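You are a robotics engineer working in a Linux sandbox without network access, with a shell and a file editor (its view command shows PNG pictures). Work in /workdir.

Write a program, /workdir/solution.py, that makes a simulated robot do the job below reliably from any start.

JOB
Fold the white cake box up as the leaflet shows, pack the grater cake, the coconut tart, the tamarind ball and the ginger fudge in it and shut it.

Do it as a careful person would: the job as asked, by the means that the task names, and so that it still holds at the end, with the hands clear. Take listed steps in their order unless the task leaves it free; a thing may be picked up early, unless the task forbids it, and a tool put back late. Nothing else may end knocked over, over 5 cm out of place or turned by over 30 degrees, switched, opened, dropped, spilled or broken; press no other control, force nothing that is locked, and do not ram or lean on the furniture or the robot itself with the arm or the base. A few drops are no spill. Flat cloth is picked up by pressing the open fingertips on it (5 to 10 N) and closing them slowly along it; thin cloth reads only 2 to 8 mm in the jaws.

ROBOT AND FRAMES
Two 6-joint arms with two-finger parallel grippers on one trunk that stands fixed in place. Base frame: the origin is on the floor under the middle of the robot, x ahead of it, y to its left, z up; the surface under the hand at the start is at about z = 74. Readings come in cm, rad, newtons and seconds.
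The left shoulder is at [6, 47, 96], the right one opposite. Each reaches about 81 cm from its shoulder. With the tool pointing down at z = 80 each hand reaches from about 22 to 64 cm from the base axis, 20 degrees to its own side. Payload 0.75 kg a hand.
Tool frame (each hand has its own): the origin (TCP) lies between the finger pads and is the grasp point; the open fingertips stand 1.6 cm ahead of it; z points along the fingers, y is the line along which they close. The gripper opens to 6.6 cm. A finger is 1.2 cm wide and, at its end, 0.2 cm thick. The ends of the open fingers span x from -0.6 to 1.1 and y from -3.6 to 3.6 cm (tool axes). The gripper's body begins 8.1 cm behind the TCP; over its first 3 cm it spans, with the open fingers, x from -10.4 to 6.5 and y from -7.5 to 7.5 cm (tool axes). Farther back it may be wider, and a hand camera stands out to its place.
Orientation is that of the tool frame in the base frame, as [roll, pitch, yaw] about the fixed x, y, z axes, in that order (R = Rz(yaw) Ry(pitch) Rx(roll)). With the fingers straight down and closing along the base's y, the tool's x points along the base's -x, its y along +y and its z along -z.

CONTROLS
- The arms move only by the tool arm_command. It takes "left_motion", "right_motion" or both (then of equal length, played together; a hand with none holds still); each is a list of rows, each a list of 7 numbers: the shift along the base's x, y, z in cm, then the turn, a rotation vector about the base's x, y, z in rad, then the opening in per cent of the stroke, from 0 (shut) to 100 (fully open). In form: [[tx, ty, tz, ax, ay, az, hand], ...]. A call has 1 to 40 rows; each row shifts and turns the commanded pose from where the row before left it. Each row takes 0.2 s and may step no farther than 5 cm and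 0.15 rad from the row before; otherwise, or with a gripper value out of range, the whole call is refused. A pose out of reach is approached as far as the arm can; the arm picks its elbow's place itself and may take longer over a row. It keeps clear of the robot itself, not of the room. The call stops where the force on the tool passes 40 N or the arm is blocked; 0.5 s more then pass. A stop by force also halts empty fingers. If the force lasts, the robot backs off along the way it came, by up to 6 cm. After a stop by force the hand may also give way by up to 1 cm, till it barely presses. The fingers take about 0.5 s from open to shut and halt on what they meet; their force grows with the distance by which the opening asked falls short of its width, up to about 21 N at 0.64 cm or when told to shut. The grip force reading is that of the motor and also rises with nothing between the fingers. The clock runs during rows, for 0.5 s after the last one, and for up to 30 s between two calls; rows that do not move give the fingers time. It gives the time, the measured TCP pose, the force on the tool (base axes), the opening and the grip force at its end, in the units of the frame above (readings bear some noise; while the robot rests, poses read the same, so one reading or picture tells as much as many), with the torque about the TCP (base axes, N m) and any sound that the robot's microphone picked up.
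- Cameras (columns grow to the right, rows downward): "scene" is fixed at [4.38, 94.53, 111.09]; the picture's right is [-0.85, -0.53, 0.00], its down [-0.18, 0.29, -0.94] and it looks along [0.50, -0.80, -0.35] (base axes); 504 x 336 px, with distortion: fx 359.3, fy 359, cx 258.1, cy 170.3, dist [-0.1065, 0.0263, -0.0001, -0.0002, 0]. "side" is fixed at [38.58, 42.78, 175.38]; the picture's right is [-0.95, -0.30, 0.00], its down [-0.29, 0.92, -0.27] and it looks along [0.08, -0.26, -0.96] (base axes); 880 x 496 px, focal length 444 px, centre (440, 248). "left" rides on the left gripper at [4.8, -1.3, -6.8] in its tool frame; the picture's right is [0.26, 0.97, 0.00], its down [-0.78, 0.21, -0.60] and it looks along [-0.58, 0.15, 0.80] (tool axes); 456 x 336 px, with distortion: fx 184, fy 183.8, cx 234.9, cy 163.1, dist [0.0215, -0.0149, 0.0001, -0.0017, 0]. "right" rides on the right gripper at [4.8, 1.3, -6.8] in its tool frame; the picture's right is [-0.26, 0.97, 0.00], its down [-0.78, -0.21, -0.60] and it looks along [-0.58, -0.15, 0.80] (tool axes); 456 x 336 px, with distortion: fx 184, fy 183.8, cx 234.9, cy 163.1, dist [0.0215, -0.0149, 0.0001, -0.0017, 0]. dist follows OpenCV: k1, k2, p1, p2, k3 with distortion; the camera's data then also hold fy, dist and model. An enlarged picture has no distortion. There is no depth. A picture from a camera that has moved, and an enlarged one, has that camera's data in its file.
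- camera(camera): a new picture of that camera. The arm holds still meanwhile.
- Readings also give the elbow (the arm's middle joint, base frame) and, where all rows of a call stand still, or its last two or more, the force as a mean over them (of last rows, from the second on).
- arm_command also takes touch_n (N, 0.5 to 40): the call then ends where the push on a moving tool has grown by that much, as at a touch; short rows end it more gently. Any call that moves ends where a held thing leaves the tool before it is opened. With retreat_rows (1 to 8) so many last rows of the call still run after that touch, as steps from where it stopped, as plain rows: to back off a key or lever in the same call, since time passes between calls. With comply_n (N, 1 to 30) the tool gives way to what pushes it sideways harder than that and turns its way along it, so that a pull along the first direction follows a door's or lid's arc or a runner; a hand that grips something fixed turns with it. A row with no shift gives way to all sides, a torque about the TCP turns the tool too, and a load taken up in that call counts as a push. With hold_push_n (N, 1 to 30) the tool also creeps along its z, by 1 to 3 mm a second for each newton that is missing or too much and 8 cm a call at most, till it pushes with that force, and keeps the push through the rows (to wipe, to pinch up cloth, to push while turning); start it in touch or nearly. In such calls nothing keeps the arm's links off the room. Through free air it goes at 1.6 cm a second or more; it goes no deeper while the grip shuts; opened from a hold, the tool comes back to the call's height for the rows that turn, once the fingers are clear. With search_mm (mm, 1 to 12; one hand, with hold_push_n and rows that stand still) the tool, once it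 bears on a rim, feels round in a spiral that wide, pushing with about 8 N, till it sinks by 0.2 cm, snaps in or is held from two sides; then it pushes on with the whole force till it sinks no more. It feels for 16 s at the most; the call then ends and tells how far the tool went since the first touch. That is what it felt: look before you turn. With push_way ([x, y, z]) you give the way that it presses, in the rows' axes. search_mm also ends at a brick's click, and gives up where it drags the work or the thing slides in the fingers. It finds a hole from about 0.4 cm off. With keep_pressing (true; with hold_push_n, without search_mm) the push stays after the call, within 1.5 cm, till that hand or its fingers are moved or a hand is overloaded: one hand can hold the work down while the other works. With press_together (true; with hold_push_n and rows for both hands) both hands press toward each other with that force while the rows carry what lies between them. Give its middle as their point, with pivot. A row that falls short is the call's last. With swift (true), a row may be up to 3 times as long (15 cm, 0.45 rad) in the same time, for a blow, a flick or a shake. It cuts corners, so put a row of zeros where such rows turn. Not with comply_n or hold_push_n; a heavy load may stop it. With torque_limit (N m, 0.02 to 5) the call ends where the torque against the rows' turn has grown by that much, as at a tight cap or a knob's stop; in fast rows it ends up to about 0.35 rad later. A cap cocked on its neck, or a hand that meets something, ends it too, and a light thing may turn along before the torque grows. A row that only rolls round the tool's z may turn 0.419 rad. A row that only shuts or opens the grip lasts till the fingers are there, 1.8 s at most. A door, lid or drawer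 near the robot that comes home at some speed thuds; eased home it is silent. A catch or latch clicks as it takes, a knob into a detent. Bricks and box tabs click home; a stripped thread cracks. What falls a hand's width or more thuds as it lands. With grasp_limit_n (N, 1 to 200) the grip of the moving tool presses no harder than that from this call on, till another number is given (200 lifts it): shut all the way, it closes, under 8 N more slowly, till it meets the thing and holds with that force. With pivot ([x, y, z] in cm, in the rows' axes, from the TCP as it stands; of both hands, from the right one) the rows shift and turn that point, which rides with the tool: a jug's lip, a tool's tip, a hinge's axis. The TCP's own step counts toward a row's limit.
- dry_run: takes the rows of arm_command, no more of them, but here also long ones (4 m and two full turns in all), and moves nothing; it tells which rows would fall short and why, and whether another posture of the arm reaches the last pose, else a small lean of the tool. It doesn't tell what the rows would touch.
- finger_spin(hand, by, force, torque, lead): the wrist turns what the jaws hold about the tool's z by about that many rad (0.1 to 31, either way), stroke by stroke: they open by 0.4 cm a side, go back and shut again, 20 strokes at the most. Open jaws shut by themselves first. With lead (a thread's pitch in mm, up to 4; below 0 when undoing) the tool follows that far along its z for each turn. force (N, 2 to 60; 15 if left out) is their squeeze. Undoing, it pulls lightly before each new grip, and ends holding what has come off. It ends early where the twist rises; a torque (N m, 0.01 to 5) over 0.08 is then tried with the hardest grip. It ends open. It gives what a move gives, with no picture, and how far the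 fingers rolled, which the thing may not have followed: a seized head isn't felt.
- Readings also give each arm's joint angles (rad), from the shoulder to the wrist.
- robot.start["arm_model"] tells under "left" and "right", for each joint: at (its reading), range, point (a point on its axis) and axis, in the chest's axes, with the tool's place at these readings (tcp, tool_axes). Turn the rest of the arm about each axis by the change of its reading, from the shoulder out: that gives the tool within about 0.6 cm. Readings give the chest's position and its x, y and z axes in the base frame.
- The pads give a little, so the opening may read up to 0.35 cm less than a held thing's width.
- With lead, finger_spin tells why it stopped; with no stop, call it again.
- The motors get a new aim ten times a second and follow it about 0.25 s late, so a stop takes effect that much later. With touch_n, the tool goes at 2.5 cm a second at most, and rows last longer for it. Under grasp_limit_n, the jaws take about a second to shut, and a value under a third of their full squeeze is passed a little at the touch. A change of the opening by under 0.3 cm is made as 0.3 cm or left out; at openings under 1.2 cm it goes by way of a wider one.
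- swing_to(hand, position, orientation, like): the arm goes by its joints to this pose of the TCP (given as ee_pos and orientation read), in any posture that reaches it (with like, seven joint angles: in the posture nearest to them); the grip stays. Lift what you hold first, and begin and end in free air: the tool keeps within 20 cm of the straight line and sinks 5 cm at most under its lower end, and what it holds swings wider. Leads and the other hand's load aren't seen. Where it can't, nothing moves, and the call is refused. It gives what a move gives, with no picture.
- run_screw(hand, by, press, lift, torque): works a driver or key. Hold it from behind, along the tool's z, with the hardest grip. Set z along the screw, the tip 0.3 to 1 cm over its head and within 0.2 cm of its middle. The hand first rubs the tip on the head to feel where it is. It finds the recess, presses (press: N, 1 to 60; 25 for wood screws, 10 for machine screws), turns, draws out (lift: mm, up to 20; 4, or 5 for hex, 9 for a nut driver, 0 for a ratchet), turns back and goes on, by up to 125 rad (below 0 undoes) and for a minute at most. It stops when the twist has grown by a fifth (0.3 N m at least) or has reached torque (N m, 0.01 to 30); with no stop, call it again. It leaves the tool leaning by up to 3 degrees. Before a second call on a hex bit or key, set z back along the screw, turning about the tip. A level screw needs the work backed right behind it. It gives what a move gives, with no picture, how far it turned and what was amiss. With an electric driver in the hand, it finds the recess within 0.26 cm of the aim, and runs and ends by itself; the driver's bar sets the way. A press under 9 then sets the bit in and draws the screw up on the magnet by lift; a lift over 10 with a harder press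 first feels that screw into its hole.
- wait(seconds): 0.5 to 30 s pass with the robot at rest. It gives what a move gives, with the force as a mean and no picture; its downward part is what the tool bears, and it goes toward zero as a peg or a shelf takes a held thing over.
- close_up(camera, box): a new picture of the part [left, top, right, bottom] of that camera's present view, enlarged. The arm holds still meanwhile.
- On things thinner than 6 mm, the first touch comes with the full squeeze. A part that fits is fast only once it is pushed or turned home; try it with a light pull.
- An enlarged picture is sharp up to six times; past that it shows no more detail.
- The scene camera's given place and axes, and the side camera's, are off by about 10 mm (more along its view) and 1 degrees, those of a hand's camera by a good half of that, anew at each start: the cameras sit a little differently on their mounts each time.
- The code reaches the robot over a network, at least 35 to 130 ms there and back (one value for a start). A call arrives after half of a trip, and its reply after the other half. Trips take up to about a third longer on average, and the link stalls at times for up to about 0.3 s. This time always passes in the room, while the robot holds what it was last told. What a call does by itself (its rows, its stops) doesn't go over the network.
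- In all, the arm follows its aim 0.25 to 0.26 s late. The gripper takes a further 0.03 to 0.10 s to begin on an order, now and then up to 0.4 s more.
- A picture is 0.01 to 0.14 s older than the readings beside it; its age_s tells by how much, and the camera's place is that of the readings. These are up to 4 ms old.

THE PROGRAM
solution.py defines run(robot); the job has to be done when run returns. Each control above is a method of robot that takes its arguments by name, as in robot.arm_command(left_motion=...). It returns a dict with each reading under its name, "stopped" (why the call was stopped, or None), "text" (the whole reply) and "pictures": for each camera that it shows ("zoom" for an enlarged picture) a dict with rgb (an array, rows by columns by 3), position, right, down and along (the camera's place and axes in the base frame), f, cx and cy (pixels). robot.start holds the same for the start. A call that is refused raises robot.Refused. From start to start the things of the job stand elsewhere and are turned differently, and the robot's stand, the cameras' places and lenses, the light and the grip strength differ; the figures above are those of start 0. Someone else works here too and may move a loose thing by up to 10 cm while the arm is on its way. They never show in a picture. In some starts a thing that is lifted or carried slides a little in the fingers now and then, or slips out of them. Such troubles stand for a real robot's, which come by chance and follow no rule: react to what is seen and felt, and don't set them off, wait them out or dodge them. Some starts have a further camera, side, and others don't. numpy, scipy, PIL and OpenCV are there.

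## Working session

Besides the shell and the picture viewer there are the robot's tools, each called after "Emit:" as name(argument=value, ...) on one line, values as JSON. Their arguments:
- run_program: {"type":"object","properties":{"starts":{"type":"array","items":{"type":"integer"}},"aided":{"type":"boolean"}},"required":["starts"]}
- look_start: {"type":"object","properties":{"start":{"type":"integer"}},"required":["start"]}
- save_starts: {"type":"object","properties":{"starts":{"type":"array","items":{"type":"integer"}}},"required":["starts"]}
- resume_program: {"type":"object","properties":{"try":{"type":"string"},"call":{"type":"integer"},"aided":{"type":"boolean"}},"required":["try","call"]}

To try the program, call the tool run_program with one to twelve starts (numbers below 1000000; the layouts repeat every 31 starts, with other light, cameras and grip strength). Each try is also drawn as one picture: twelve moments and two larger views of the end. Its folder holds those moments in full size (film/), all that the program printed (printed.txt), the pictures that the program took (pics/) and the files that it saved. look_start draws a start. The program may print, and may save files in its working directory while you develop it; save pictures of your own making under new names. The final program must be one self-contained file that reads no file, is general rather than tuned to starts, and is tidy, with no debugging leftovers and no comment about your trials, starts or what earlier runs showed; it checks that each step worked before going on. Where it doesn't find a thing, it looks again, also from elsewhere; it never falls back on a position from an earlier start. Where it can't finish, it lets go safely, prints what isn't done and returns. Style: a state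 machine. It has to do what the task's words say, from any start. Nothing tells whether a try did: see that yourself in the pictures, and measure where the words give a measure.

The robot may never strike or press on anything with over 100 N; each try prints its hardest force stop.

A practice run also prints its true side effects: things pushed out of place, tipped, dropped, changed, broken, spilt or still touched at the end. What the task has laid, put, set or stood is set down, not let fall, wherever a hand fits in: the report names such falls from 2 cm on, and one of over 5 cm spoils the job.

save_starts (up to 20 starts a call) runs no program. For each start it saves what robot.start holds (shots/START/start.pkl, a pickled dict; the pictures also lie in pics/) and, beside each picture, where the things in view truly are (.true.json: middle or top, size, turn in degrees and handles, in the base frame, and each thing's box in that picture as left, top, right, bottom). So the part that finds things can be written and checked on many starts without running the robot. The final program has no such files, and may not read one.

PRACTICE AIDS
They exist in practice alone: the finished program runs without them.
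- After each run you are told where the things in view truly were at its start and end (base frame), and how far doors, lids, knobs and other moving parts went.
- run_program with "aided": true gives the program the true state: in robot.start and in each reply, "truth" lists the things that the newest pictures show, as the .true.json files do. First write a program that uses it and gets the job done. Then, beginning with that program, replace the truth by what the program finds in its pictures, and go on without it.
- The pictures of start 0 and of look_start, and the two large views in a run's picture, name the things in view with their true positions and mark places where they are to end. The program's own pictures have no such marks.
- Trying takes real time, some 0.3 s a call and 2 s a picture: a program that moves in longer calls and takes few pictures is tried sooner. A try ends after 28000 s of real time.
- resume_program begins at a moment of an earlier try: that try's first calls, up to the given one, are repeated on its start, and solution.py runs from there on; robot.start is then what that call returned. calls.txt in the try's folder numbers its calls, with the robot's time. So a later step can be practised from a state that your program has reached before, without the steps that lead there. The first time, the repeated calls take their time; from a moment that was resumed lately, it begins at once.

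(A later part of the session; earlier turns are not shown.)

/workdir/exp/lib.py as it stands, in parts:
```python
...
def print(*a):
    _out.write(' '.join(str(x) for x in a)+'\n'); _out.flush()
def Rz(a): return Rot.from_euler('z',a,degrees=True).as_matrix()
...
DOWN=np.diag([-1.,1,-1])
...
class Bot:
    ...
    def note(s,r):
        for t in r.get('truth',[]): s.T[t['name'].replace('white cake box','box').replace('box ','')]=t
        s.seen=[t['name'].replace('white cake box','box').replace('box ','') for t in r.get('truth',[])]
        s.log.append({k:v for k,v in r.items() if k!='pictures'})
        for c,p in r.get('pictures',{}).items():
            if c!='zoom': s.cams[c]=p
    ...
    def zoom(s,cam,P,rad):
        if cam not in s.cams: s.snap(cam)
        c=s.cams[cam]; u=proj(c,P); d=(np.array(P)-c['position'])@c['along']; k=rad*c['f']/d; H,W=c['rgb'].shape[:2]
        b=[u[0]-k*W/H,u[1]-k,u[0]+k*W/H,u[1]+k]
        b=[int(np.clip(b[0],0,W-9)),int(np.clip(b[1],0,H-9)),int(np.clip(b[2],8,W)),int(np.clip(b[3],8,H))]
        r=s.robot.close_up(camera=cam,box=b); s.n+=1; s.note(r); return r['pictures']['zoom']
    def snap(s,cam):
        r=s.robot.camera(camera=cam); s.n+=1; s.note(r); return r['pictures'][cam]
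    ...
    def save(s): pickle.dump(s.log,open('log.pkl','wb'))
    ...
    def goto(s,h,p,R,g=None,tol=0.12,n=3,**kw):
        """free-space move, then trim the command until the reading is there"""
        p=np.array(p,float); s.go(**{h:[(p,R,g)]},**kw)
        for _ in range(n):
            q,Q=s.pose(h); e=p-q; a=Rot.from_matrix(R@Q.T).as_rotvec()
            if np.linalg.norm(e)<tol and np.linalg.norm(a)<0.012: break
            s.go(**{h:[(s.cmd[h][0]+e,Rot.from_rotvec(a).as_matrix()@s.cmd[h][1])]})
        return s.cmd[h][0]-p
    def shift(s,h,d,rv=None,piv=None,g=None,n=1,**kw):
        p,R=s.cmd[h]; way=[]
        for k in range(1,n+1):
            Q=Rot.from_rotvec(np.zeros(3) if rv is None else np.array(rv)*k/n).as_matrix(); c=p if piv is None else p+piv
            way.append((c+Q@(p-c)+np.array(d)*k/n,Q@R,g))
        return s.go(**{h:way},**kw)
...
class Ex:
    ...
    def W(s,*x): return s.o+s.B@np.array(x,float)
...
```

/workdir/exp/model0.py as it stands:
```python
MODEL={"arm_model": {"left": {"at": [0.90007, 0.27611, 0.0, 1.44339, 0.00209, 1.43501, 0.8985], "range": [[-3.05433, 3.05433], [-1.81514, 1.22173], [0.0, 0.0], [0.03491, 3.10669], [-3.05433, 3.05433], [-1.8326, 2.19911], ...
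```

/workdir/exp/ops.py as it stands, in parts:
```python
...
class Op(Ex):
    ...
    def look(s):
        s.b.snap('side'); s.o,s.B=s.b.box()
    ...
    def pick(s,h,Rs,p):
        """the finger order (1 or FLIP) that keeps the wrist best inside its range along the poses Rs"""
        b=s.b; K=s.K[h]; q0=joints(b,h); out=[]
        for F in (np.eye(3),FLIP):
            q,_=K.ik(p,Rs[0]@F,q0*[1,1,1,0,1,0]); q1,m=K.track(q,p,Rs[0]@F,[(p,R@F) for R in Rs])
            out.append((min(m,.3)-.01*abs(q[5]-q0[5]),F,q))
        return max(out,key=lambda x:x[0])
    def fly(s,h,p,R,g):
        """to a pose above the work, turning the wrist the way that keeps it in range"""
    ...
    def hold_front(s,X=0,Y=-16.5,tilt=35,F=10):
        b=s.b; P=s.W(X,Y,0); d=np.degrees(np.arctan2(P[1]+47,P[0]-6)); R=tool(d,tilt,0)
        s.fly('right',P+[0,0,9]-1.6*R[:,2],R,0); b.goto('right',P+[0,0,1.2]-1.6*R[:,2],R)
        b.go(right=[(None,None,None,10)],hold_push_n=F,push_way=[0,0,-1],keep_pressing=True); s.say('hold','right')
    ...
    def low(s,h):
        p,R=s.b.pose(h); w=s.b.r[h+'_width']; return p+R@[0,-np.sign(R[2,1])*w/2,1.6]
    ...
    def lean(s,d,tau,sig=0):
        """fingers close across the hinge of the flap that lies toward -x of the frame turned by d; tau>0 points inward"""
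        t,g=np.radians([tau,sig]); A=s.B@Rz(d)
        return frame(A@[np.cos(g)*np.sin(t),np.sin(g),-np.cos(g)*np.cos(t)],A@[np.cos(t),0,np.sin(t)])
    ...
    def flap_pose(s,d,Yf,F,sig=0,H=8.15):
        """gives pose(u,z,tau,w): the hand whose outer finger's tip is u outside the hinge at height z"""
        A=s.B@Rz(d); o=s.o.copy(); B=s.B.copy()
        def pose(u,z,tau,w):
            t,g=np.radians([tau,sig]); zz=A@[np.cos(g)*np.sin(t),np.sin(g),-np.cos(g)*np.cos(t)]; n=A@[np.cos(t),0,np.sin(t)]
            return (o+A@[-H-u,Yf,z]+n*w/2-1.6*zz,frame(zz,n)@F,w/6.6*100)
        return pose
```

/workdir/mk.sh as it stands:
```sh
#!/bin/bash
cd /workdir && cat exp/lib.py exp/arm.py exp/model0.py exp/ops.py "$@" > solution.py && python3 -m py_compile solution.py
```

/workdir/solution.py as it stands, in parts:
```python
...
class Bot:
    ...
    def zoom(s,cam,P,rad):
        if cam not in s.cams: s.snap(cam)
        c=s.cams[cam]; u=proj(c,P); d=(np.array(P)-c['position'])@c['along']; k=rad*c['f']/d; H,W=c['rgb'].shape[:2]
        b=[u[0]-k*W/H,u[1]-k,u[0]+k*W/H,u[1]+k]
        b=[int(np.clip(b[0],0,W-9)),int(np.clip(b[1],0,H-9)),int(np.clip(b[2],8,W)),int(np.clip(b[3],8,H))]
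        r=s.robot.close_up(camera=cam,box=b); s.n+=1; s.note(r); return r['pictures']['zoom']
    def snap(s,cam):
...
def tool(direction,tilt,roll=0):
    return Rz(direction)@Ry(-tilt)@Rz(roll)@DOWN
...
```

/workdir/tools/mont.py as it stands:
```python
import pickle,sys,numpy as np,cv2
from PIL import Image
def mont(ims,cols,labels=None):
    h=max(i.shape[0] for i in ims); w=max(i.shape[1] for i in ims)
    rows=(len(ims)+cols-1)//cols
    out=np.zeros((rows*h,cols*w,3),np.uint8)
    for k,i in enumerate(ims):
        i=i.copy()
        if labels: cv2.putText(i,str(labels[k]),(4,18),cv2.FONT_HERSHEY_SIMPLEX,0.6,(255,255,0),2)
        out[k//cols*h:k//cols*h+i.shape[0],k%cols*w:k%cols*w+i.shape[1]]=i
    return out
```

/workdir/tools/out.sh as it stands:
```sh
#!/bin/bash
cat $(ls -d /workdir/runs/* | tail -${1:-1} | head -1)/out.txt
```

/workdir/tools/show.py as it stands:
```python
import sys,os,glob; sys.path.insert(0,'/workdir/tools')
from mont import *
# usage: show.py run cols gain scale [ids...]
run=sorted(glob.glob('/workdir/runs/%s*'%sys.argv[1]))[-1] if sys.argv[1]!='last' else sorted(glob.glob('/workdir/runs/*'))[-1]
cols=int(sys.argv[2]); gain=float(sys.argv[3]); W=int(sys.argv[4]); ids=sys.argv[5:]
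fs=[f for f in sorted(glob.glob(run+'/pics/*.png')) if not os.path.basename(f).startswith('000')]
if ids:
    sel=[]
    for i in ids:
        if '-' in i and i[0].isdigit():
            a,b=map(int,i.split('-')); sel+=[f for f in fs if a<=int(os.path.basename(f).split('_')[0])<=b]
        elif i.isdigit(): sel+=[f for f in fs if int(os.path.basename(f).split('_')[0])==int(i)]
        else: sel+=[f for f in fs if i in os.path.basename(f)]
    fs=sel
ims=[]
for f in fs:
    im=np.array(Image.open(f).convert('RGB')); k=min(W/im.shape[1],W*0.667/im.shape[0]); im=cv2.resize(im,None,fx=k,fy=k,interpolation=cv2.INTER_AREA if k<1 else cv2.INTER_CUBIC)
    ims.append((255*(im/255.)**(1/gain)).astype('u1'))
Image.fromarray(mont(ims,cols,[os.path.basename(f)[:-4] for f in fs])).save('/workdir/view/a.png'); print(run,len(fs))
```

```bash
cd /workdir && cat > exp/e23.py <<'E'
def run(robot):
    e=Op(robot); b=e.b; h='left'
    b.shift('left',[0,0,8],n=3); e.fly('left',e.W(-8,2,14),DOWN,100)
    e.hold_front(X=1,Y=-15.5,tilt=35,F=18)
    for tau,sig,over,up in [(6,0,1.5,2.0),(15,0,1.5,2.0),(25,0,1.5,2.0),(10,10,1.5,2.0),(10,-10,1.5,2.0)]:
        e.look(); R=e.lean(0,tau,sig); m,F,q=e.pick(h,[R],e.W(-12,-5,3))
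        P=e.flap_pose(0,-5,F,sig); p,R,g=P(5.6,4,tau,6.6)
        e.fly(h,p,R,g); p,R,g=P(5.6,.8,tau,6.6); b.goto(h,p,R)
        def st(): return '%s F%s'%((e.B.T@(e.low(h)-e.o)).round(2),(e.B.T@b.r[h+'_ft_force']).round())
        b.shift(h,[0,0,-.7],n=3); s1=st()
        b.shift(h,e.B@[.7+over,0,0],n=12,hold_push_n=1,push_way=[0,0,-1]); s2=st()
        b.cmd[h]=b.pose(h); b.zoom('left',e.low(h),2)
        b.shift(h,e.B@[.4,0,up],n=2); s3=st(); out=[]
        for k in range(4):
            b.snap('side'); out.append((b.r['time_s'],b.T['left side']['now'],b.T['left side']['centre'][2]))
            if k==0: b.zoom('left',e.low(h),2)
            b.note(robot.wait(seconds=1.0))
        print((tau,sig,over),s1,s2,'|',s3,out,b.T['box']['centre'],b.T['box']['yaw'])
        b.cmd[h]=b.pose(h); b.shift(h,e.B@[-3,0,0],n=3); b.shift(h,[0,0,3],n=2)
    b.save()
E
./mk.sh exp/e23.py
```

```text
(no output)
```

Emit:
resume_program(try="039_start0", call=40, aided=true)

```text
start 0: the program ran to its end; ended at 144 s after 108 calls; force stops 0; side effects: sweet box inner is still touched; picture: runs/042_start0/film.png
truly, at the start (base frame, cm): white cake box middle [41.0, 19.8, 74.1], turned 17.0 degrees; grater cake middle [45.0, -8.2, 75.5], turned -69.0 degrees; white cake box inside top [41.0, 19.9, 74.3], turned 17.0 degrees; coconut tart middle [47.3, -15.9, 75.4], turned -73.0 degrees; tamarind ball middle [53.0, -5.7, 75.7], turned -73.0 degrees; ginger fudge middle [55.4, -13.4, 75.4], turned 7.0 degrees; white cake box left side middle [30.9, 16.7, 74.1], turned to 0.0 degrees (shut 90.0, open 0.0); white cake box left front ear middle [34.1, 5.9, 74.1], turned to -0.0 degrees (shut 90.0, open 0.0); white cake box front wall middle [44.2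, 9.1, 74.1], turned to -0.0 degrees (shut 90.0, open 0.0); white cake box wall top middle [45.0, 6.4, 74.1], turned to -0.0 degrees (shut 90.0, open 0.0); white cake box left back ear middle [27.7, 27.3, 74.1], turned to 0.0 degrees (shut 90.0, open 0.0); cooling tray middle [50.2, -10.8, 74.6], turned -73.0 degrees; white cake box inner wall middle [45.8, 3.8, 74.1], turned to 0.0 degrees (shut 90.0, open 0.0); white cake box back wall middle [37.9, 30.4, 74.1], turned to -0.0 degrees (shut 90.0, open 0.0); white cake box right side middle [51.2, 22.8, 74.1], turned to 0.0 degrees (shut 90.0, open 0.0); white cake box right front ear middle [54.4, 12.0, 74.1], turned to -0.0 degrees (shut 90.0, open 0.0)
truly, at the end (base frame, cm): white cake box middle [45.8, 24.5, 74.2], turned -16.0 degrees; grater cake middle [45.0, -8.2, 75.5], turned -69.0 degrees; white cake box inside top [45.9, 24.6, 74.3], turned -16.0 degrees; coconut tart middle [47.3, -15.9, 75.4], turned -73.0 degrees; tamarind ball middle [53.0, -5.7, 75.7], turned -73.0 degrees; ginger fudge middle [55.4, -13.4, 75.4], turned 7.0 degrees; white cake box inner wall middle [41.3, 8.5, 74.1], turned to 0.3 degrees (shut 90.0, open 0.0); white cake box wall top middle [42.0, 11.1, 74.1], turned to -0.2 degrees (shut 90.0, open 0.0); white cake box front wall middle [42.8, 13.8, 74.2], turned to -0.1 degrees (shut 90.0, open 0.0); white cake box left side middle [35.6, 27.4, 74.2], turned to 0.8 degrees (shut 90.0, open 0.0); white cake box left front ear middle [32.6, 16.6, 74.2], turned to 0.0 degrees (shut 90.0, open 0.0); white cake box right front ear middle [52.9, 10.7, 74.2], turned to -0.0 degrees (shut 90.0, open 0.0); white cake box left back ear middle [38.7, 38.0, 74.2], turned to 0.1 degrees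 (shut 90.0, open 0.0); white cake box right side middle [56.0, 21.6, 74.2], turned to 0.1 degrees (shut 90.0, open 0.0); cooling tray middle [50.2, -10.8, 74.6], turned -73.0 degrees; white cake box back wall middle [48.9, 35.2, 74.2], turned to 0.0 degrees (shut 90.0, open 0.0)
truly, parts that move: white cake box left side turns from 90 (shut) to 0 (open) degrees: 0 at the start, -0.2 to 4.9 on the way, 0.8 at the end; white cake box left front ear turns from 90 (shut) to 0 (open) degrees: -0 at the start, -0 to -0 on the way, 0 at the end; white cake box front wall turns from 90 (shut) to 0 (open) degrees: -0 at the start, -1.6 to -0 on the way, -0.1 at the end; white cake box wall top turns from 90 (shut) to 0 (open) degrees: -0 at the start, -0.2 to 2.6 on the way, -0.2 at the end; white cake box left back ear turns from 90 (shut) to 0 (open) degrees: 0 at the start, 0 to 0.1 on the way, 0.1 at the end; white cake box inner wall turns from 90 (shut) to 0 (open) degrees: 0 at the start, 0 to 3.3 on the way, 0.3 at the end; white cake box back wall turns from 90 (shut) to 0 (open) degrees: -0 at the start, -1.9 to -0 on the way, 0 at the end; white cake box right side turns from 90 (shut) to 0 (open) degrees: 0 at the start, 0 to 0.2 on the way, 0.1 at the end
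```

```bash
cd /workdir && tools/out.sh; python3 tools/show.py last 4 1.3 320 zoom
```

```text
  9 hold t 54.4 r w 0.0 16.7 tip [  0.9 -15.7   1.3] F [ -6. -14.  20.] [42.9, 24.3, 74.2] -8.0 0 
(6, 0, 1.5) [-13.8   -4.95   0.08] F[ 3. -1.  5.] [-12.84  -4.79  -0.06] F[-17.   7.  10.] | [-12.28  -4.48   0.76] F[-3.  2. -7.] [(65.1, 1.2, 74.2), (65.1, 1.2, 74.2), (65.1, 1.2, 74.2), (65.1, 1.2, 74.2)] [43.5, 24.5, 74.2] -10.0
(15, 0, 1.5) [-13.79  -4.87   0.05] F[-3.  0. 11.] [-12.73  -4.75   0.05] F[-18.   7.   9.] | [-12.22  -4.39   0.99] F[-2.  1. -7.] [(82.0, 1.1, 74.2), (82.0, 1.1, 74.2), (82.0, 1.1, 74.2), (82.0, 1.1, 74.2)] [44.0, 24.5, 74.2] -11.0
(25, 0, 1.5) [-13.79  -4.92   0.14] F[-8.  3. 16.] [-12.64  -4.49   0.16] F[-12.   8.   2.] | [-12.5   -4.39   1.07] F[-4.  1. -8.] [(99.0, 4.5, 75.4), (99.0, 4.6, 75.4), (99.0, 4.7, 75.5), (99.0, 4.8, 75.5)] [44.6, 24.5, 75.3] -13.0
(10, 10, 1.5) [-13.72  -4.99   0.18] F[ 2. -3.  5.] [-12.7   -4.76   0.1 ] F[-19.   7.  10.] | [-12.29  -4.36   0.8 ] F[-3.  1. -6.] [(116.6, 1.3, 74.2), (116.6, 1.3, 74.2), (116.6, 1.3, 74.2), (116.6, 1.3, 74.2)] [45.0, 24.6, 74.2] -13.0
(10, -10, 1.5) [-14.03  -4.96   0.17] F[-1.  1.  5.] [-12.63  -4.95   0.09] F[-14.   4.   4.] | [-12.3   -4.7    1.13] F[-3.  1. -7.] [(135.4, 0.8, 74.2), (135.4, 0.8, 74.2), (135.4, 0.8, 74.2), (135.4, 0.8, 74.2)] [45.8, 24.5, 74.2] -16.0
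/workdir/runs/042_start0 11
```

View /workdir/view/a.png

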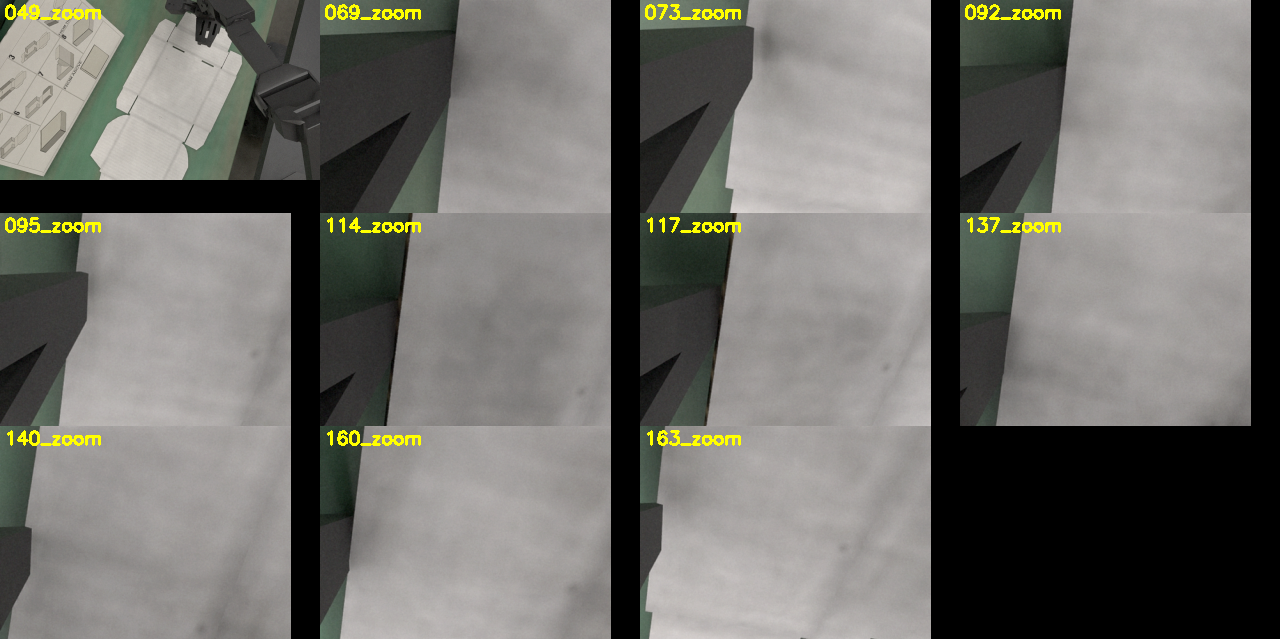

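```bash
cd /workdir && cat > exp/e24.py <<'E'
def run(robot):
    e=Op(robot); b=e.b; h='left'
    b.shift('left',[0,0,8],n=3); e.fly('left',e.W(-8,2,14),DOWN,100)
    for d,H,Yf,part,tau,sig in [(0,8.15,0,'left side',25,0),(0,8.15,0,'left side',30,0),(180,8.15,-3,'right side',25,0),(180,8.15,-3,'right side',32,0),(0,8.15,3,'left side',35,0),(90,13.97,0,'inner wall',25,0),(90,13.97,0,'inner wall',33,0),(270,28.93,0,'back wall',30,0),(270,28.93,0,'back wall',45,0)]:
        e.look(); R=e.lean(d,tau,sig); A=e.B@Rz(d); m,F,q=e.pick(h,[R],e.o+A@[-H-4,Yf,3])
        P=e.flap_pose(d,Yf,F,sig,H); p,R,g=P(5.6,6,tau,6.6)
        e.fly(h,p,R,g); p,R,g=P(5.6,.8,tau,6.6); b.goto(h,p,R)
        def st(): return '%s F%s'%((A.T@(e.low(h)-e.o)+[H+4.9,0,0]).round(2),(A.T@b.r[h+'_ft_force']).round())
        b.shift(h,[0,0,-.7],n=3); s1=st()
        b.shift(h,A@[2.2,0,0],n=12,hold_push_n=1,push_way=[0,0,-1]); s2=st()
        b.cmd[h]=b.pose(h)
        b.shift(h,A@[1.2,0,2.5],n=5); s3=st(); b.snap('side')
        print((d,tau,round(m,2)),s1,s2,'|',s3,b.T[part]['centre'],b.T['box']['centre'],b.T['box']['yaw'],b.T['box']['tilt'])
        b.cmd[h]=b.pose(h); b.shift(h,A@[-2.5,0,0],n=3); b.shift(h,[0,0,8],n=3)
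    b.save()
E
./mk.sh exp/e24.py
```

```text
(no output)
```

Emit:
resume_program(try="039_start0", call=40, aided=true)

```text
start 0: the program ran to its end; ended at 173 s after 108 calls; force stops 0; side effects: none; picture: runs/043_start0/film.png
truly, at the start (base frame, cm): white cake box middle [41.0, 19.8, 74.1], turned 17.0 degrees; grater cake middle [45.0, -8.2, 75.5], turned -69.0 degrees; white cake box inside top [41.0, 19.9, 74.3], turned 17.0 degrees; coconut tart middle [47.3, -15.9, 75.4], turned -73.0 degrees; tamarind ball middle [53.0, -5.7, 75.7], turned -73.0 degrees; ginger fudge middle [55.4, -13.4, 75.4], turned 7.0 degrees; white cake box left side middle [30.9, 16.7, 74.1], turned to 0.0 degrees (shut 90.0, open 0.0); white cake box left front ear middle [34.1, 5.9, 74.1], turned to -0.0 degrees (shut 90.0, open 0.0); white cake box front wall middle [44.2, 9.1, 74.1], turned to -0.0 degrees (shut 90.0, open 0.0); white cake box wall top middle [45.0, 6.4, 74.1], turned to -0.0 degrees (shut 90.0, open 0.0); white cake box left back ear middle [27.7, 27.3, 74.1], turned to 0.0 degrees (shut 90.0, open 0.0); cooling tray middle [50.2, -10.8, 74.6], turned -73.0 degrees; white cake box inner wall middle [45.8, 3.8, 74.1], turned to 0.0 degrees (shut 90.0, open 0.0); white cake box back wall middle [37.9, 30.4, 74.1], turned to -0.0 degrees (shut 90.0, open 0.0); white cake box right side middle [51.2, 22.8, 74.1], turned to 0.0 degrees (shut 90.0, open 0.0); white cake box right front ear middle [54.4, 12.0, 74.1], turned to -0.0 degrees (shut 90.0, open 0.0)
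truly, at the end (base frame, cm): white cake box middle [41.1, 24.9, 74.2], turned -10.0 degrees; grater cake middle [45.0, -8.2, 75.5], turned -69.0 degrees; white cake box inside top [41.1, 25.1, 74.3], turned -10.0 degrees; coconut tart middle [47.3, -15.9, 75.4], turned -73.0 degrees; tamarind ball middle [53.0, -5.7, 75.7], turned -73.0 degrees; ginger fudge middle [55.4, -13.4, 75.4], turned 7.0 degrees; white cake box lid flap middle [46.9, 56.3, 74.1], turned to -0.0 degrees (shut 90.0, open 0.0); white cake box lid middle [45.0, 46.3, 74.1], turned to 0.0 degrees (shut 90.0, open 0.0); white cake box left lid wing middle [35.6, 48.4, 74.2], turned to 0.2 degrees (shut 90.0, open 0.0); white cake box right lid wing middle [54.5, 44.9, 74.2], turned to 0.1 degrees (shut 90.0, open 0.0); white cake box back wall middle [43.1, 35.9, 74.2], turned to -0.0 degrees (shut 90.0, open 0.0); white cake box left back ear middle [32.7, 37.7, 74.2], turned to 0.1 degrees (shut 90.0, open 0.0); white cake box right back ear middle [53.5, 33.9, 74.2], turned to 0.1 degrees (shut 90.0, open 0.0); cooling tray middle [50.2, -10.8, 74.6], turned -73.0 degrees; white cake box inner wall middle [38.1, 8.5, 74.2], turned to 0.0 degrees (shut 90.0, open 0.0); white cake box wall top middle [38.6, 11.2, 74.2], turned to -0.0 degrees (shut 90.0, open 0.0)
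truly, parts that move: white cake box left side turns from 90 (shut) to 0 (open) degrees: 0 at the start, 0 to 0 on the way, 0 at the end; white cake box left front ear turns from 90 (shut) to 0 (open) degrees: -0 at the start, -0 to -0 on the way, 0 at the end; white cake box front wall turns from 90 (shut) to 0 (open) degrees: -0 at the start, -0 to -0 on the way, 0 at the end; white cake box wall top turns from 90 (shut) to 0 (open) degrees: -0 at the start, -0.1 to -0 on the way, -0 at the end; white cake box left back ear turns from 90 (shut) to 0 (open) degrees: 0 at the start, 0 to 0.1 on the way, 0.1 at the end; white cake box inner wall turns from 90 (shut) to 0 (open) degrees: 0 at the start, 0 to 0.1 on the way, 0 at the end; white cake box back wall turns from 90 (shut) to 0 (open) degrees: -0 at the start, -0 to -0 on the way, -0 at the end; white cake box right side turns from 90 (shut) to 0 (open) degrees: 0 at the start, 0 to 0.2 on the way, -0 at the end
```

```bash
cd /workdir && tools/out.sh
```

```text
6 left hand out of reach, approached as far as the arm can: row 2 (row 2: joint 6 at its end (1 is at the shoulder); short by 1.1 cm and 0.017 rad)
7 left hand out of reach, approached as far as the arm can: row 1 (row 1: joint 6 at its end (1 is at the shoulder); short by 1.1 cm and 0.0 rad)
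8 left hand out of reach, approached as far as the arm can: row 1 (row 1: joint 6 at its end (1 is at the shoulder); short by 1.0 cm and 0.017 rad)
9 left hand out of reach, approached as far as the arm can: row 1 (row 1: joint 6 at its end (1 is at the shoulder); short by 0.9 cm and 0.017 rad)
(0, 25, np.float64(0.3)) [ 0.   -0.36  3.87] F[ 0. -2.  4.] [1.74 0.03 3.15] F[-7.  3.  3.] | [2.61 0.1  4.51] F[-1.  1. -6.] [32.0, 25.0, 74.2] [42.5, 23.4, 74.2] -9.0 0
fly margin -0.27385408136703404
17 left hand out of reach, approached as far as the arm can: row 2 (row 2: joint 6 at its end (1 is at the shoulder); short by 1.4 cm and 0.035 rad)
18 left hand out of reach, approached as far as the arm can: row 1 (row 1: joint 6 at its end (1 is at the shoulder); short by 1.0 cm and 0.017 rad)
19 left hand out of reach, approached as far as the arm can: row 1 (row 1: joint 6 at its end (1 is at the shoulder); short by 1.5 cm and 0.017 rad)
20 left hand out of reach, approached as far as the arm can: row 1 (row 1: joint 6 at its end (1 is at the shoulder); short by 1.6 cm and 0.017 rad)
21 left hand out of reach, approached as far as the arm can: row 1 (row 1: joint 6 at its end (1 is at the shoulder); short by 1.4 cm and 0.017 rad)
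(0, 30, np.float64(0.28)) [ 0.14 -0.02  6.75] F[-5.  2.  2.] [2.1  0.12 6.01] F[-7.  4.  2.] | [3.06 0.19 7.51] F[-1.  1. -8.] [32.0, 25.0, 74.2] [42.5, 23.4, 74.2] -9.0 0
fly margin -0.32589554274900695
29 left hand out of reach, approached as far as the arm can: row 8 (row 8: joint 2 at its end (1 is at the shoulder); short by 0.8 cm and 0.035 rad)
30 left hand out of reach, approached as far as the arm can: row 2 (row 2: joint 2 at its end (1 is at the shoulder); short by 1.6 cm and 0.017 rad)
31 left hand out of reach, approached as far as the arm can: row 2 (row 2: joint 2 at its end (1 is at the shoulder); short by 1.6 cm and 0.017 rad)
32 left hand out of reach, approached as far as the arm can: row 1 (row 1: joint 2 at its end (1 is at the shoulder); short by 0.9 cm and 0.017 rad)
33 left hand out of reach, approached as far as the arm can: row 1 (row 1: joint 2 at its end (1 is at the shoulder); short by 0.8 cm and 0.017 rad)
(180, 25, np.float64(-0.5)) [ 0.19 -3.    1.67] F[-9.  2.  0.] [ 2.37 -3.4   0.21] F[-24.   6.  -1.] | [ 3.82 -3.42  1.95] F[-22.   5.  -5.] [51.6, 22.1, 74.1] [41.2, 23.8, 74.2] -10.0 0
fly margin -0.7106496760815233
41 left hand out of reach, approached as far as the arm can: row 1 (row 1: joint 2, 5 at its end (1 is at the shoulder); short by 1.4 cm and 0.052 rad)
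42 left hand out of reach, approached as far as the arm can: row 2 (row 2: joint 2 at its end (1 is at the shoulder); short by 1.7 cm and 0.017 rad)
43 left hand out of reach, approached as far as the arm can: row 1 (row 1: joint 2 at its end (1 is at the shoulder); short by 0.6 cm and 0.017 rad)
44 left hand out of reach, approached as far as the arm can: row 1 (row 1: joint 2 at its end (1 is at the shoulder); short by 1.0 cm and 0.017 rad)
45 left hand out of reach, approached as far as the arm can: row 1 (row 1: joint 2 at its end (1 is at the shoulder); short by 0.8 cm and 0.017 rad)
(180, 32, np.float64(-0.79)) [ 0.04 -3.12  5.48] F[-10.   2.   2.] [ 2.61 -3.45  3.15] F[-25.   6.  -3.] | [ 3.61 -3.4   5.66] F[-24.   5.  -2.] [51.6, 22.1, 74.1] [41.2, 23.8, 74.2] -10.0 0
51 left hand out of reach, approached as far as the arm can: row 6 (row 6: joint 5 at its end (1 is at the shoulder); short by 1.4 cm and 0.0 rad)
fly margin -0.6749461011087643
53 left hand out of reach, approached as far as the arm can: row 8 (row 8: joint 6 at its end (1 is at the shoulder); short by 2.3 cm and 0.105 rad)
54 left hand out of reach, approached as far as the arm can: row 1 (row 1: joint 6 at its end (1 is at the shoulder); short by 1.5 cm and 0.035 rad)
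55 left hand out of reach, approached as far as the arm can: row 1 (row 1: joint 6 at its end (1 is at the shoulder); short by 1.5 cm and 0.035 rad)
56 left hand out of reach, approached as far as the arm can: row 1 (row 1: joint 6 at its end (1 is at the shoulder); short by 1.5 cm and 0.035 rad)
57 left hand out of reach, approached as far as the arm can: row 1 (row 1: joint 6 at its end (1 is at the shoulder); short by 1.5 cm and 0.035 rad)
(0, 35, np.float64(0.29)) [1.09 3.16 6.97] F[-2. -2.  4.] [2.86 3.47 6.15] F[-8.  3.  3.] | [3.75 3.38 7.72] F[-2.  1. -6.] [30.7, 25.6, 74.2] [41.2, 23.8, 74.2] -10.0 0
(90, 25, np.float64(0.11)) [-0.72 -0.09  0.47] F[-2. -2.  1.] [0.45 0.24 0.2 ] F[-20. -13.   6.] | [2.69 0.44 0.84] F[-14. -12.  -7.] [38.6, 10.3, 74.2] [41.5, 26.7, 74.2] -10.0 0
75 left hand out of reach, approached as far as the arm can: row 6 (row 6: the arm would meet the other arm; short by 0.6 cm and 0.0 rad)
(90, 33, np.float64(0.12)) [-0.67  0.12  0.34] F[16. 14.  6.] [0.51 0.31 0.32] F[-17. -12.   5.] | [2.73 0.47 1.08] F[-13. -12.  -5.] [38.9, 13.1, 74.2] [41.9, 29.5, 74.2] -11.0 0
(270, 30, np.float64(0.29)) [-0.6  -0.08 -0.03] F[ 1. -1.  4.] [ 0.64 -0.05 -0.11] F[-14.  11.   6.] | [ 2.82 -0.44  0.8 ] F[-7. 10. -6.] [43.5, 38.0, 74.2] [41.5, 27.0, 74.2] -10.0 0
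(270, 45, np.float64(0.3)) [-0.7  -0.17  0.16] F[  8. -10.   4.] [ 0.1  -0.08 -0.24] F[-11.   8.   3.] | [ 2.51 -0.31  0.69] F[-9.  9. -7.] [43.1, 35.9, 74.2] [41.1, 24.9, 74.2] -10.0 0
```

```bash
cd /workdir && python3 - <<'E'
import pickle,numpy as np
L=pickle.load(open('runs/043_start0/log.pkl','rb'))
r=[x for x in L if 'text' in x and 'hold' in x['text'] or 'push' in x.get('text','')]
print(r[-1]['text'][:1800] if r else L[-1]['text'][:1800]); print([k for k in L[-1]])
s=pickle.load(open('shots/0/start.pkl','rb')); m=s['arm_model']['left']
for k,v in m.items(): print(k,np.round(v,2).tolist())
E
cat exp/model0.py | cut -c1-200; cat tools/reach.py | head -30
```

```text
time_s: 172.9
left_ee_pos: [46.87, 58.85, 85.76]
left_orientation: [2.337, 0.03, -0.181]
left_ft_force: [-2.7, -1.7, -5.4]
left_wrist_torque: [0.24, -0.2, 0.08]
left_width: 6.6
left_grasp_force: 0.0
left_joint angles: [-0.534, 0.742, 0.0, 1.332, 0.562, 1.663, 2.316]
left_elbow: [27.2, 59.6, 114.08]
right_ee_pos: [34.03, -9.78, 99.07]
right_orientation: [-3.133, -0.005, -3.14]
right_ft_force: [-0.5, 0.6, -0.5]
right_wrist_torque: [-0.03, 0.03, 0.02]
right_width: 6.6
right_grasp_force: 0.0
right_joint angles: [0.925, 0.389, 0.0, 1.264, 0.0, 1.499, 0.923]
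right_elbow: [16.2, -33.51, 121.5]
left joints allow a turn about the tool's z of: [5.236, -0.698]
chest position: [0.01, -0.01, 95.98]
chest axes: [[1.0, 0.0, 0.0], [0.0, 1.0, 0.0], [0.0, 0.0, 1.0]]
['stopped', 'text', 'time_s', 'left_ee_pos', 'left_orientation', 'left_ft_force', 'left_wrist_torque', 'left_width', 'left_grasp_force', 'left_joint angles', 'left_elbow', 'right_ee_pos', 'right_orientation', 'right_ft_force', 'right_wrist_torque', 'right_width', 'right_grasp_force', 'right_joint angles', 'right_elbow', "left joints allow a turn about the tool's z of", 'chest position', 'chest axes', 'truth']
at [0.9, 0.28, 0.0, 1.44, 0.0, 1.44, 0.9]
range [[-3.05, 3.05], [-1.82, 1.22], [0.0, 0.0], [0.03, 3.11], [-3.05, 3.05], [-1.83, 2.2], [-3.05, 3.05]]
point [[6.0, 47.0, -4.8], [6.0, 47.0, 0.0], [6.0, 47.0, 0.0], [14.64, 36.11, 27.24], [26.94, 20.61, 24.28], [33.09, 12.86, 22.8], [32.99, 12.96, 12.32]]
axis [[0.0, 0.0, -1.0], [0.78, 0.62, 0.0], [0.0, 0.0, 0.0], [0.78, 0.62, 0.0], [-0.61, 0.77, 0.15], [0.78, 0.62, -0.0], [0.01, -0.01, 1.0]]
MODEL={"arm_model": {"left": {"at": [0.90007, 0.27611, 0.0, 1.44339, 0.00209, 1.43501, 0.8985], "range": [[-3.05433, 3.05433], [-1.81514, 1.22173], [0.0, 0.0], [0.03491, 3.10669], [-3.05433, 3.05433],
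import pickle,os,sys
os.chdir('/tmp')
exec(open('/workdir/exp/lib.py').read().replace("def print(*a):","def _p(*a):")); exec(open('/workdir/exp/arm.py').read())
st=pickle.load(open('/workdir/shots/0/start.pkl','rb'))
K=Kin(st['arm_model']['left'],np.array(st['chest position']))
q0=np.array(st['left_joint angles'])[[0,1,3,4,5,6]]
def maxlean(p,d):
    """tool points toward direction d (deg) ; fingers close in the lean plane"""
    best=0
    for roll in (90,-90):
        R0=tool(d,0,roll); q,_=K.ik(p,R0,q0*[1,1,1,0,1,0]); m=0
        if abs(q[5])>3: continue
        for t in range(0,61,3):
            q,s=K.ik(p,tool(d,t,roll),q)
            if min((q-K.lo).min(),(K.hi-q).min(),s/15,abs(q[4])-.1)<.06: break
            m=t
        best=max(best,m)
    return best
for d in (0,180,20,200,-20,160,90,270):
    print('pointing',d)
    for y in (50,40,30,20,10):
        print(y,[maxlean(np.array([x,y,77.]),d) for x in range(28,62,4)])Traceback (most recent call last):
  File "<stdin>", line 6, in <module>
    return _wrapfunc(a, 'round', decimals=decimals, out=out)
    return _wrapit(obj, method, *args, **kwds)
    result = getattr(arr, method)(*args, **kwds)
numpy._core._exceptions._UFuncOutputCastingError: Cannot cast ufunc 'multiply' output from dtype('float64') to dtype('bool') with casting rule 'same_kind'
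```

```bash
mkdir -p /workdir/src && cd /workdir && cat > src/core.py <<'E'
import numpy as np
import cv2
from scipy.spatial.transform import Rotation

TABLE = 74.0
UP = np.array([0., 0., 1.])
STROKE = 6.6
TIP = 1.6
FLIP = np.diag([-1., -1., 1.])


# ---------------------------------------------------------------- geometry

def unit(v):
    v = np.asarray(v, float)
    return v / np.linalg.norm(v)


def spin(v):
    """Rotation matrix of a rotation vector."""
    return cv2.Rodrigues(np.asarray(v, float))[0]


def rotvec(R):
    return Rotation.from_matrix(R).as_rotvec()


def yawed(degrees):
    return spin([0, 0, np.radians(degrees)])


def frame(z, y):
    """Tool axes with the fingers along z that close along y."""
    z = unit(z)
    y = unit(y - z * (z @ y))
    return np.array([np.cross(y, z), y, z]).T


# ---------------------------------------------------------------- arms

class Kinematics:
    """Closed-form model of one arm, used to choose postures that keep off the joints' ends."""
    JOINTS = [0, 1, 3, 4, 5, 6]
    HULL = np.array([[0, 7.5, -8.1], [0, -7.5, -8.1], [0, 7.5, -11], [0, -7.5, -11], [-10.4, 2, -8.1],
                     [-10.4, -2, -8.1], [6.5, 2.5, -6.5], [6.5, -2.5, -6.5], [0, 0, -20]])

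    def __init__(self, model, chest):
        self.at = np.array(model['at'])[self.JOINTS]
        self.low, self.high = np.array(model['range'])[self.JOINTS].T
        self.axes = np.array([unit(a) for a in np.array(model['axis'])[self.JOINTS]])
        points = np.array(model['point'])[self.JOINTS] + chest
        self.shoulder, elbow, wrist = points[1], points[2], points[4]
        u, _, v = np.linalg.svd(np.array(model['tool_axes']).T)
        self.tool = u @ v
        self.offset = self.tool.T @ (np.array(model['tcp']) + chest - wrist)
        self.upper, self.fore = np.linalg.norm(elbow - self.shoulder), np.linalg.norm(wrist - elbow)
        self.zero = self.arm_angles(wrist)
        self.wrist_axes = frame(self.axes[3], self.axes[4])
        self.straight = self.tool.T @ spin(self.axes[4] * self.at[4]) @ self.wrist_axes

    def arm_angles(self, wrist):
        d = wrist - self.shoulder
        n, a, b = np.linalg.norm(d), self.upper, self.fore
        lift = np.arccos(np.clip((a * a + n * n - b * b) / (2 * a * n), -1, 1))
        bend = np.arccos(np.clip((a * a + b * b - n * n) / (2 * a * b), -1, 1))
        return np.array([np.arctan2(d[1], d[0]) * self.axes[0, 2], -np.arcsin(d[2] / n) - lift, -bend])

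    def orientation(self, q):
        R = np.eye(3)
        for axis, angle in zip(self.axes, q - self.at):
            R = R @ spin(axis * angle)
        return R @ self.tool

    def postures(self, p, R, near):
        """Both wrist solutions for a pose, the one nearer to the joints `near` first."""
        d = self.arm_angles(p - R @ self.offset) - self.zero
        A = spin(self.axes[0] * d[0]) @ spin(self.axes[1] * d[1]) @ spin(self.axes[2] * d[2])
        M = self.wrist_axes.T @ A.T @ R @ self.straight
        a, b, c = np.arctan2(M[1, 2], M[0, 2]), np.arccos(np.clip(M[2, 2], -1, 1)), np.arctan2(M[2, 1], -M[2, 0])
        found = []
        for w in ((a, b, c), (a + np.pi, -b, c + np.pi)):
            q = np.r_[self.at[:3] + d, self.at[3] + w[0], w[1], self.at[5] + w[2]]
            q[[3, 5]] += 2 * np.pi * np.round((near - q)[[3, 5]] / (2 * np.pi))
            found.append(q)
        return sorted(found, key=lambda q: np.abs(q - near).sum())

    def margin(self, q, p, R):
        """Room (about rad) to the joints' ends, the wrist's dead point, the table and the robot's stand."""
        hull = p + self.HULL @ R.T
        stretch = self.upper + self.fore - np.linalg.norm(p - R @ self.offset - self.shoulder)
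        stand = np.maximum(hull[:, 0] - 19, hull[:, 2] - 86).min()
        return min((q - self.low).min(), (self.high - q).min(), stretch / 3, abs(q[4]) - .12,
                   (hull[:, 2].min() - TABLE) / 8, stand / 8)

    def follow(self, q, way):
        """Joints at the end of straight moves through the poses, and the least margin on the way."""
        worst = np.inf
        for (p, R, *_), (P, Q, *_) in zip([way[0]] + way[:-1], way):
            turn = rotvec(Q @ R.T)
            n = int(max(np.linalg.norm(P - p) / 5, np.linalg.norm(turn) / .2)) + 1
            for k in range(1, n + 1):
                pose = p + (P - p) * k / n, spin(turn * k / n) @ R
                q = self.postures(*pose, q)[0]
                worst = min(worst, self.margin(q, *pose))
        return q, worst

    def best(self, ways):
        """Of {key: (way, cost)}, the one with most room: (score, key, first joints)."""
        found = []
        for key, (way, cost) in ways.items():
            q = max(self.postures(*way[0][:2], np.zeros(6)), key=lambda q: q[4])
            found.append((min(self.follow(q, way)[1], .25) - cost, key, q))
        return max(found, key=lambda f: f[0])


class Hand:
    """One arm: its readings, and the pose and opening last asked of it."""

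    def __init__(self, rig, name, start):
        self.rig, self.name = rig, name
        self.kin = Kinematics(start['arm_model'][name], np.array(start['chest position']))
        self.aim, self.opening = (self.p, self.R), min(STROKE, self.width)

    p = property(lambda self: np.array(self.rig.now[self.name + '_ee_pos'], float))
    R = property(lambda self: Rotation.from_euler('xyz', self.rig.now[self.name + '_orientation']).as_matrix())
    q = property(lambda self: np.array(self.rig.now[self.name + '_joint angles'])[Kinematics.JOINTS])
    width = property(lambda self: self.rig.now[self.name + '_width'])
    force = property(lambda self: np.array(self.rig.now[self.name + '_ft_force']))

    def rows(self, way, step):
        """Rows through waypoints (position, orientation, opening in cm[, least rows]); None keeps a value."""
        rows = []
        for P, Q, W, *least in way:
            (p, R), w = self.aim, self.opening
            P, Q, W = (p if P is None else P), (R if Q is None else Q), (w if W is None else W)
            turn = rotvec(Q @ R.T)
            n = int(max(np.ceil(np.linalg.norm(P - p) / step), np.ceil(np.linalg.norm(turn) / .14), 1, *least))
            for k in range(1, n + 1):
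                opening = np.clip((w + (W - w) * k / n) / STROKE * 100, 0, 100)
                rows.append([float(x) for x in (*(P - p) / n, *turn / n, opening)])
            self.aim, self.opening = (P, Q), W
        return rows

    def move(self, way, **options):
        return self.rig.move({self: way}, **options)

    def shift(self, d, opening=None, rows=1, **options):
        return self.move([(self.aim[0] + d, None, opening, rows)], **options)

    def offset(self, way, like):
        """The waypoints, moved by as much as the aim now differs from the pose `like`."""
        d, turn = self.aim[0] - like[0], self.aim[1] @ like[1].T
        return [(p + d, turn @ R, *rest) for p, R, *rest in way]

    def reach(self, p, R, opening=None, within=.15, tries=3):
        """Go to a pose through free air, and trim the aim till the reading agrees."""
        for k in range(tries):
            miss, turn = p - self.p, rotvec(R @ self.R.T)
            if k and np.linalg.norm(miss) < within and np.linalg.norm(turn) < within / 8:
                break
            if not self.move([(self.aim[0] + miss, spin(turn) @ self.aim[1], opening)]):
                return False
        return True

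    def fly(self, p, R, opening, q, height):
        """Rise to a height over the table, cross to above p with the wrist turning toward the joints q, and sink."""
        start, q0 = self.p, self.q
        a, b = (np.r_[x[:2], max(x[2], TABLE + height)] for x in (start, p))
        n = int(np.abs(q - q0).max() / .5) + 1
        way = [(a, self.R, None)] if a[2] > start[2] + .5 else []
        way += [(a + (b - a) * k / n, self.kin.orientation(q0 + (q - q0) * k / n), opening) for k in range(1, n)]
        self.aim = start, self.R
        return self.move(way + [(b, R, opening), (p, R, opening)], step=4)


class Rig:
    """The robot with its latest readings."""

    def __init__(self, robot, start):
        self.robot, self.now = robot, robot.start
        self.left, self.right = Hand(self, 'left', start), Hand(self, 'right', start)

    def call(self, control, **arguments):
        self.now = getattr(self.robot, control)(**arguments)
        return self.now

    def move(self, ways, step=2., **options):
        """Play the hands' ways together; False if the call was stopped or fell short."""
        rows = {hand: hand.rows(way, step) for hand, way in ways.items()}
        n = max(map(len, rows.values()))
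        for own in rows.values():
            own += [[0.] * 6 + own[-1][6:]] * (n - len(own))
        for k in range(0, n, 40):
            reply = self.call('arm_command', **{h.name + '_motion': r[k:k + 40] for h, r in rows.items()}, **options)
            if reply['stopped'] or 'out of reach' in reply['text']:
                for hand in rows:
                    hand.aim = hand.p, hand.R
                return False
        return True
E
cat > exp/dbg.py <<'E'

import pickle
np.set_printoptions(precision=2,suppress=True,linewidth=200)
_out=open('out.txt','w')
def print(*a):
    _out.write(' '.join(str(x) for x in a)+'\n'); _out.flush()
def proj(c,P):
    q=np.asarray(P,float)-c['position']; z=q@c['along']; x=q@c['right']/z; y=q@c['down']/z
    return np.stack([c['f']*x+c['cx'],c.get('fy',c['f'])*y+c['cy']],-1)
class DRig(Rig):
    def __init__(s,robot):
        st=robot.start if 'arm_model' in robot.start else MODEL
        s.T={}; s.n=0; s.cams={}; s.log=[]; Rig.__init__(s,robot,st); s.note(robot.start)
    def note(s,r):
        s.seen=[]
        for t in r.get('truth',[]):
            n=t['name'].replace('white cake box','box').replace('box ',''); s.T[n]=t; s.seen.append(n)
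        for c,p in r.get('pictures',{}).items():
            if c!='zoom': s.cams[c]=p
        s.log.append({k:v for k,v in r.items() if k!='pictures'})
    def call(s,control,**a):
        r=Rig.call(s,control,**a); s.n+=1; s.note(r)
        if r.get('stopped'): print('  !',s.n,r['stopped'][:110])
        for l in r['text'].split('\n'):
            if 'out of reach' in l: print('  !',s.n,l[:5],l[55:170])
            if 'sound' in l or 'click' in l: print('  !',s.n,l[:170])
        return r
    def snap(s,cam): return s.call('camera',camera=cam)['pictures'][cam]
    def zoom(s,cam,P,rad):
        if cam not in s.cams or cam in('left','right'): s.snap(cam)
        c=s.cams[cam]; u=proj(c,P); d=(np.array(P)-c['position'])@c['along']; k=rad*c['f']/d; H,W=c['rgb'].shape[:2]
        b=[u[0]-k*W/H,u[1]-k,u[0]+k*W/H,u[1]+k]
        b=[int(np.clip(b[0],0,W-9)),int(np.clip(b[1],0,H-9)),int(np.clip(b[2],8,W)),int(np.clip(b[3],8,H))]
        return s.call('close_up',camera=cam,box=b)['pictures']['zoom']
    def look(s):
        if 'box' not in s.T: s.snap('side')
        s.zoom('side',np.array(s.T['box']['centre'])+[0,6,0],30); b=s.T['box']; s.o=np.array([*b['centre'][:2],TABLE]); s.B=yawed(b['yaw'])
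    def W(s,*x): return s.o+s.B@np.array(x,float)
    def say(s,t,h=None,pic=None):
        s.look(); T=s.T['box']; h=h or s.left
        A={k.replace('left ','L').replace('right ','R').replace('front','f').replace('back','b').replace(' ',''):round(s.T[k]['now']) for k in s.seen if abs(s.T[k].get('now',0))>2.5}
        print(s.n,t,'t',s.now['time_s'],h.name[0],'w',h.width,'tip',(s.B.T@(h.p+TIP*h.R[:,2]-s.o)).round(1),'F',(s.B.T@h.force).round(),T['centre'],T['yaw'],T['tilt'],' '.join('%s=%d'%kv for kv in A.items()))
        if pic: s.zoom('scene',s.W(0,pic[0],4),pic[1])
    def save(s): pickle.dump(s.log,open('log.pkl','wb'))
E
cat > mk.sh <<'E'
#!/bin/bash
cd /workdir && cat src/core.py exp/model0.py exp/dbg.py exp/ops2.py "$@" > solution.py && python3 -m py_compile solution.py
E
cat > exp/ops2.py <<'E'

class Edge:
    """hand poses at a flap that lies toward -x of the axes A, with its hinge through H"""
    def __init__(s,H,A,sway=0,flip=False): s.H,s.A,s.sway,s.flip=H,A,sway,flip
    def axes(s,lean):
        t,g=np.radians([lean,s.sway]); n=s.A@[np.cos(t),0,np.sin(t)]; R=frame(s.A@[np.cos(g)*np.sin(t),np.sin(g),-np.cos(g)*np.cos(t)],n)
        return (R@FLIP if s.flip else R),n
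    def tip(s,out,z,lean,w,rows=1):
        R,n=s.axes(lean); return (s.H+s.A@[-out,0,z]+n*w/2-TIP*R[:,2],R,w,rows)
    def pinch(s,angle,r,w=0,z=.15,rows=1):
        R,n=s.axes(90-angle); a=np.radians(angle); return (s.H+s.A@[-r*np.cos(a),0,z+r*np.sin(a)]-TIP*R[:,2],R,w,rows)
    def where(s,h):
        n=h.R[:,1]*np.sign(h.R[:,1]@s.A[:,0]); v=s.A.T@(h.p-n*h.width/2+TIP*h.R[:,2]-s.H); return v*[-1,1,1]
def choose(h,H,A,way,sways=(0,-10,10,-20,20,-30,30)):
    E={(g,f):Edge(H,A,g,f) for g in sways for f in (False,True)}
    sc,k,q=h.kin.best({k:(way(e),abs(k[0])*.003) for k,e in E.items()})
    print('   plan',h.name,k,round(sc,2),q.round(1)); return E[k],q
def above(w,d): return (w[0]+d*UP,)+tuple(w[1:3])
def press_pose(r,h,P,tilt=0):
    """closed fingers on the point P"""
    d=P-h.kin.shoulder; az=np.degrees(np.arctan2(d[1],d[0])); ways={}
    for t in (tilt,tilt+10,tilt+20):
        for roll in (0,90,180,270):
            R=yawed(az)@spin([0,-np.radians(t),0])@yawed(roll)@np.diag([-1.,1,-1]); ways[t,roll]=([(P-TIP*R[:,2],R,0)],t*.002+np.linalg.norm(rotvec(R@h.R.T))*.02)
    sc,k,q=h.kin.best(ways); return ways[k][0][0],q
def hold(r,h,P,F=12,tilt=0,height=10):
    w,q=press_pose(r,h,P,tilt); h.fly(*above(w,4),q,height); h.reach(*above(w,1.2),within=.3)
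    h.move([(None,None,None,8)],hold_push_n=F,push_way=[0,0,-1],keep_pressing=True); r.say('hold',h)
def drag(r,X,Y,d):
    h=r.left; w,q=press_pose(r,h,r.W(X,Y,.3)); h.fly(*above(w,3),q,8); h.reach(*above(w,1),within=.4)
    h.move([(None,None,None,6)],hold_push_n=5,push_way=[0,0,-1]); goal=h.p[:2]+d
    for j in range(3):
        d=goal-h.p[:2]
        if np.linalg.norm(d)>.4: h.shift(np.r_[d,0],rows=int(np.linalg.norm(d)/1.2)+2,hold_push_n=5,push_way=[0,0,-1])
    h.shift(np.r_[(h.p-h.aim[0])[:2]*.7,0]); h.shift(6*UP); r.say('drag')
def place(r,c,yaw,pts=((0,-16.5),(0,31.8)),tol=(.8,3)):
    A=yawed(yaw)
    for k in range(6):
        r.look(); err=[(np.r_[c,74]+A@[*p,0]-r.W(*p,0))[:2] for p in pts]
        w=[np.linalg.norm(err[0])/tol[0],abs(err[1]@A[:2,0])/tol[1]]; i=int(np.argmax(w))
        if w[i]<1: break
        drag(r,*pts[i],err[i])
def park(r):
    h=r.right; h.aim=h.p,h.R; R=np.diag([-1.,1,-1]); p=np.array([32,-15,95.]); h.fly(p,R,STROKE,h.kin.postures(p,R,np.array([0,0,0,0,1,0.]))[0],12)
def lift_lid(r,top=55,over=1.5,lean=20,N=4):
    h=r.left; r.look(); L=20.24
    e,q=choose(h,r.W(0,13.59,0),r.B@yawed(270),lambda e:[e.tip(L+1,0,lean,STROKE),e.tip(L*.57,L*.82,lean,STROKE)],sways=(0,))
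    h.fly(*e.tip(L+1,4,lean,STROKE)[:3],q,10); h.reach(*e.tip(L+.8,.8,lean,STROKE)[:3]); h.shift(-.7*UP,rows=3)
    h.shift(e.A@[.8+over,0,0],rows=12,hold_push_n=1,push_way=[0,0,-1]); print('   edge',e.where(h),h.force)
    a=0
    for t in (4,9,16,25,35,45,top):
        d=e.A@[np.cos(np.radians(a))-np.cos(np.radians(t)),0,np.sin(np.radians(t))-np.sin(np.radians(a))]*L
        u=e.A@[np.cos(np.radians(a+t)/2),0,-np.sin(np.radians(a+t)/2)]
        h.shift(d,rows=5,hold_push_n=N,push_way=[float(x) for x in u]); r.say('%d %s'%(t,e.where(h))); a=t
    h.shift(e.A@[-6,0,-4],rows=5); h.shift(e.A@[-4,0,0],rows=2); r.say('off')
E
cat > exp/e25.py <<'E'
def run(robot):
    r=DRig(robot); r.look()
    hold(r,r.right,r.W(0,-16.5,.3),F=15,tilt=30); lift_lid(r); park(r)
    hold(r,r.left,r.W(0,24,.3),F=5,height=16); r.say('pressed',pic=(5,25))
    print({k:v['centre'] for k,v in r.T.items() if 'centre' in v and ('side' in k or 'wall' in k)})
    r.save()
E
./mk.sh exp/e25.py
```

```text
(no output)
```

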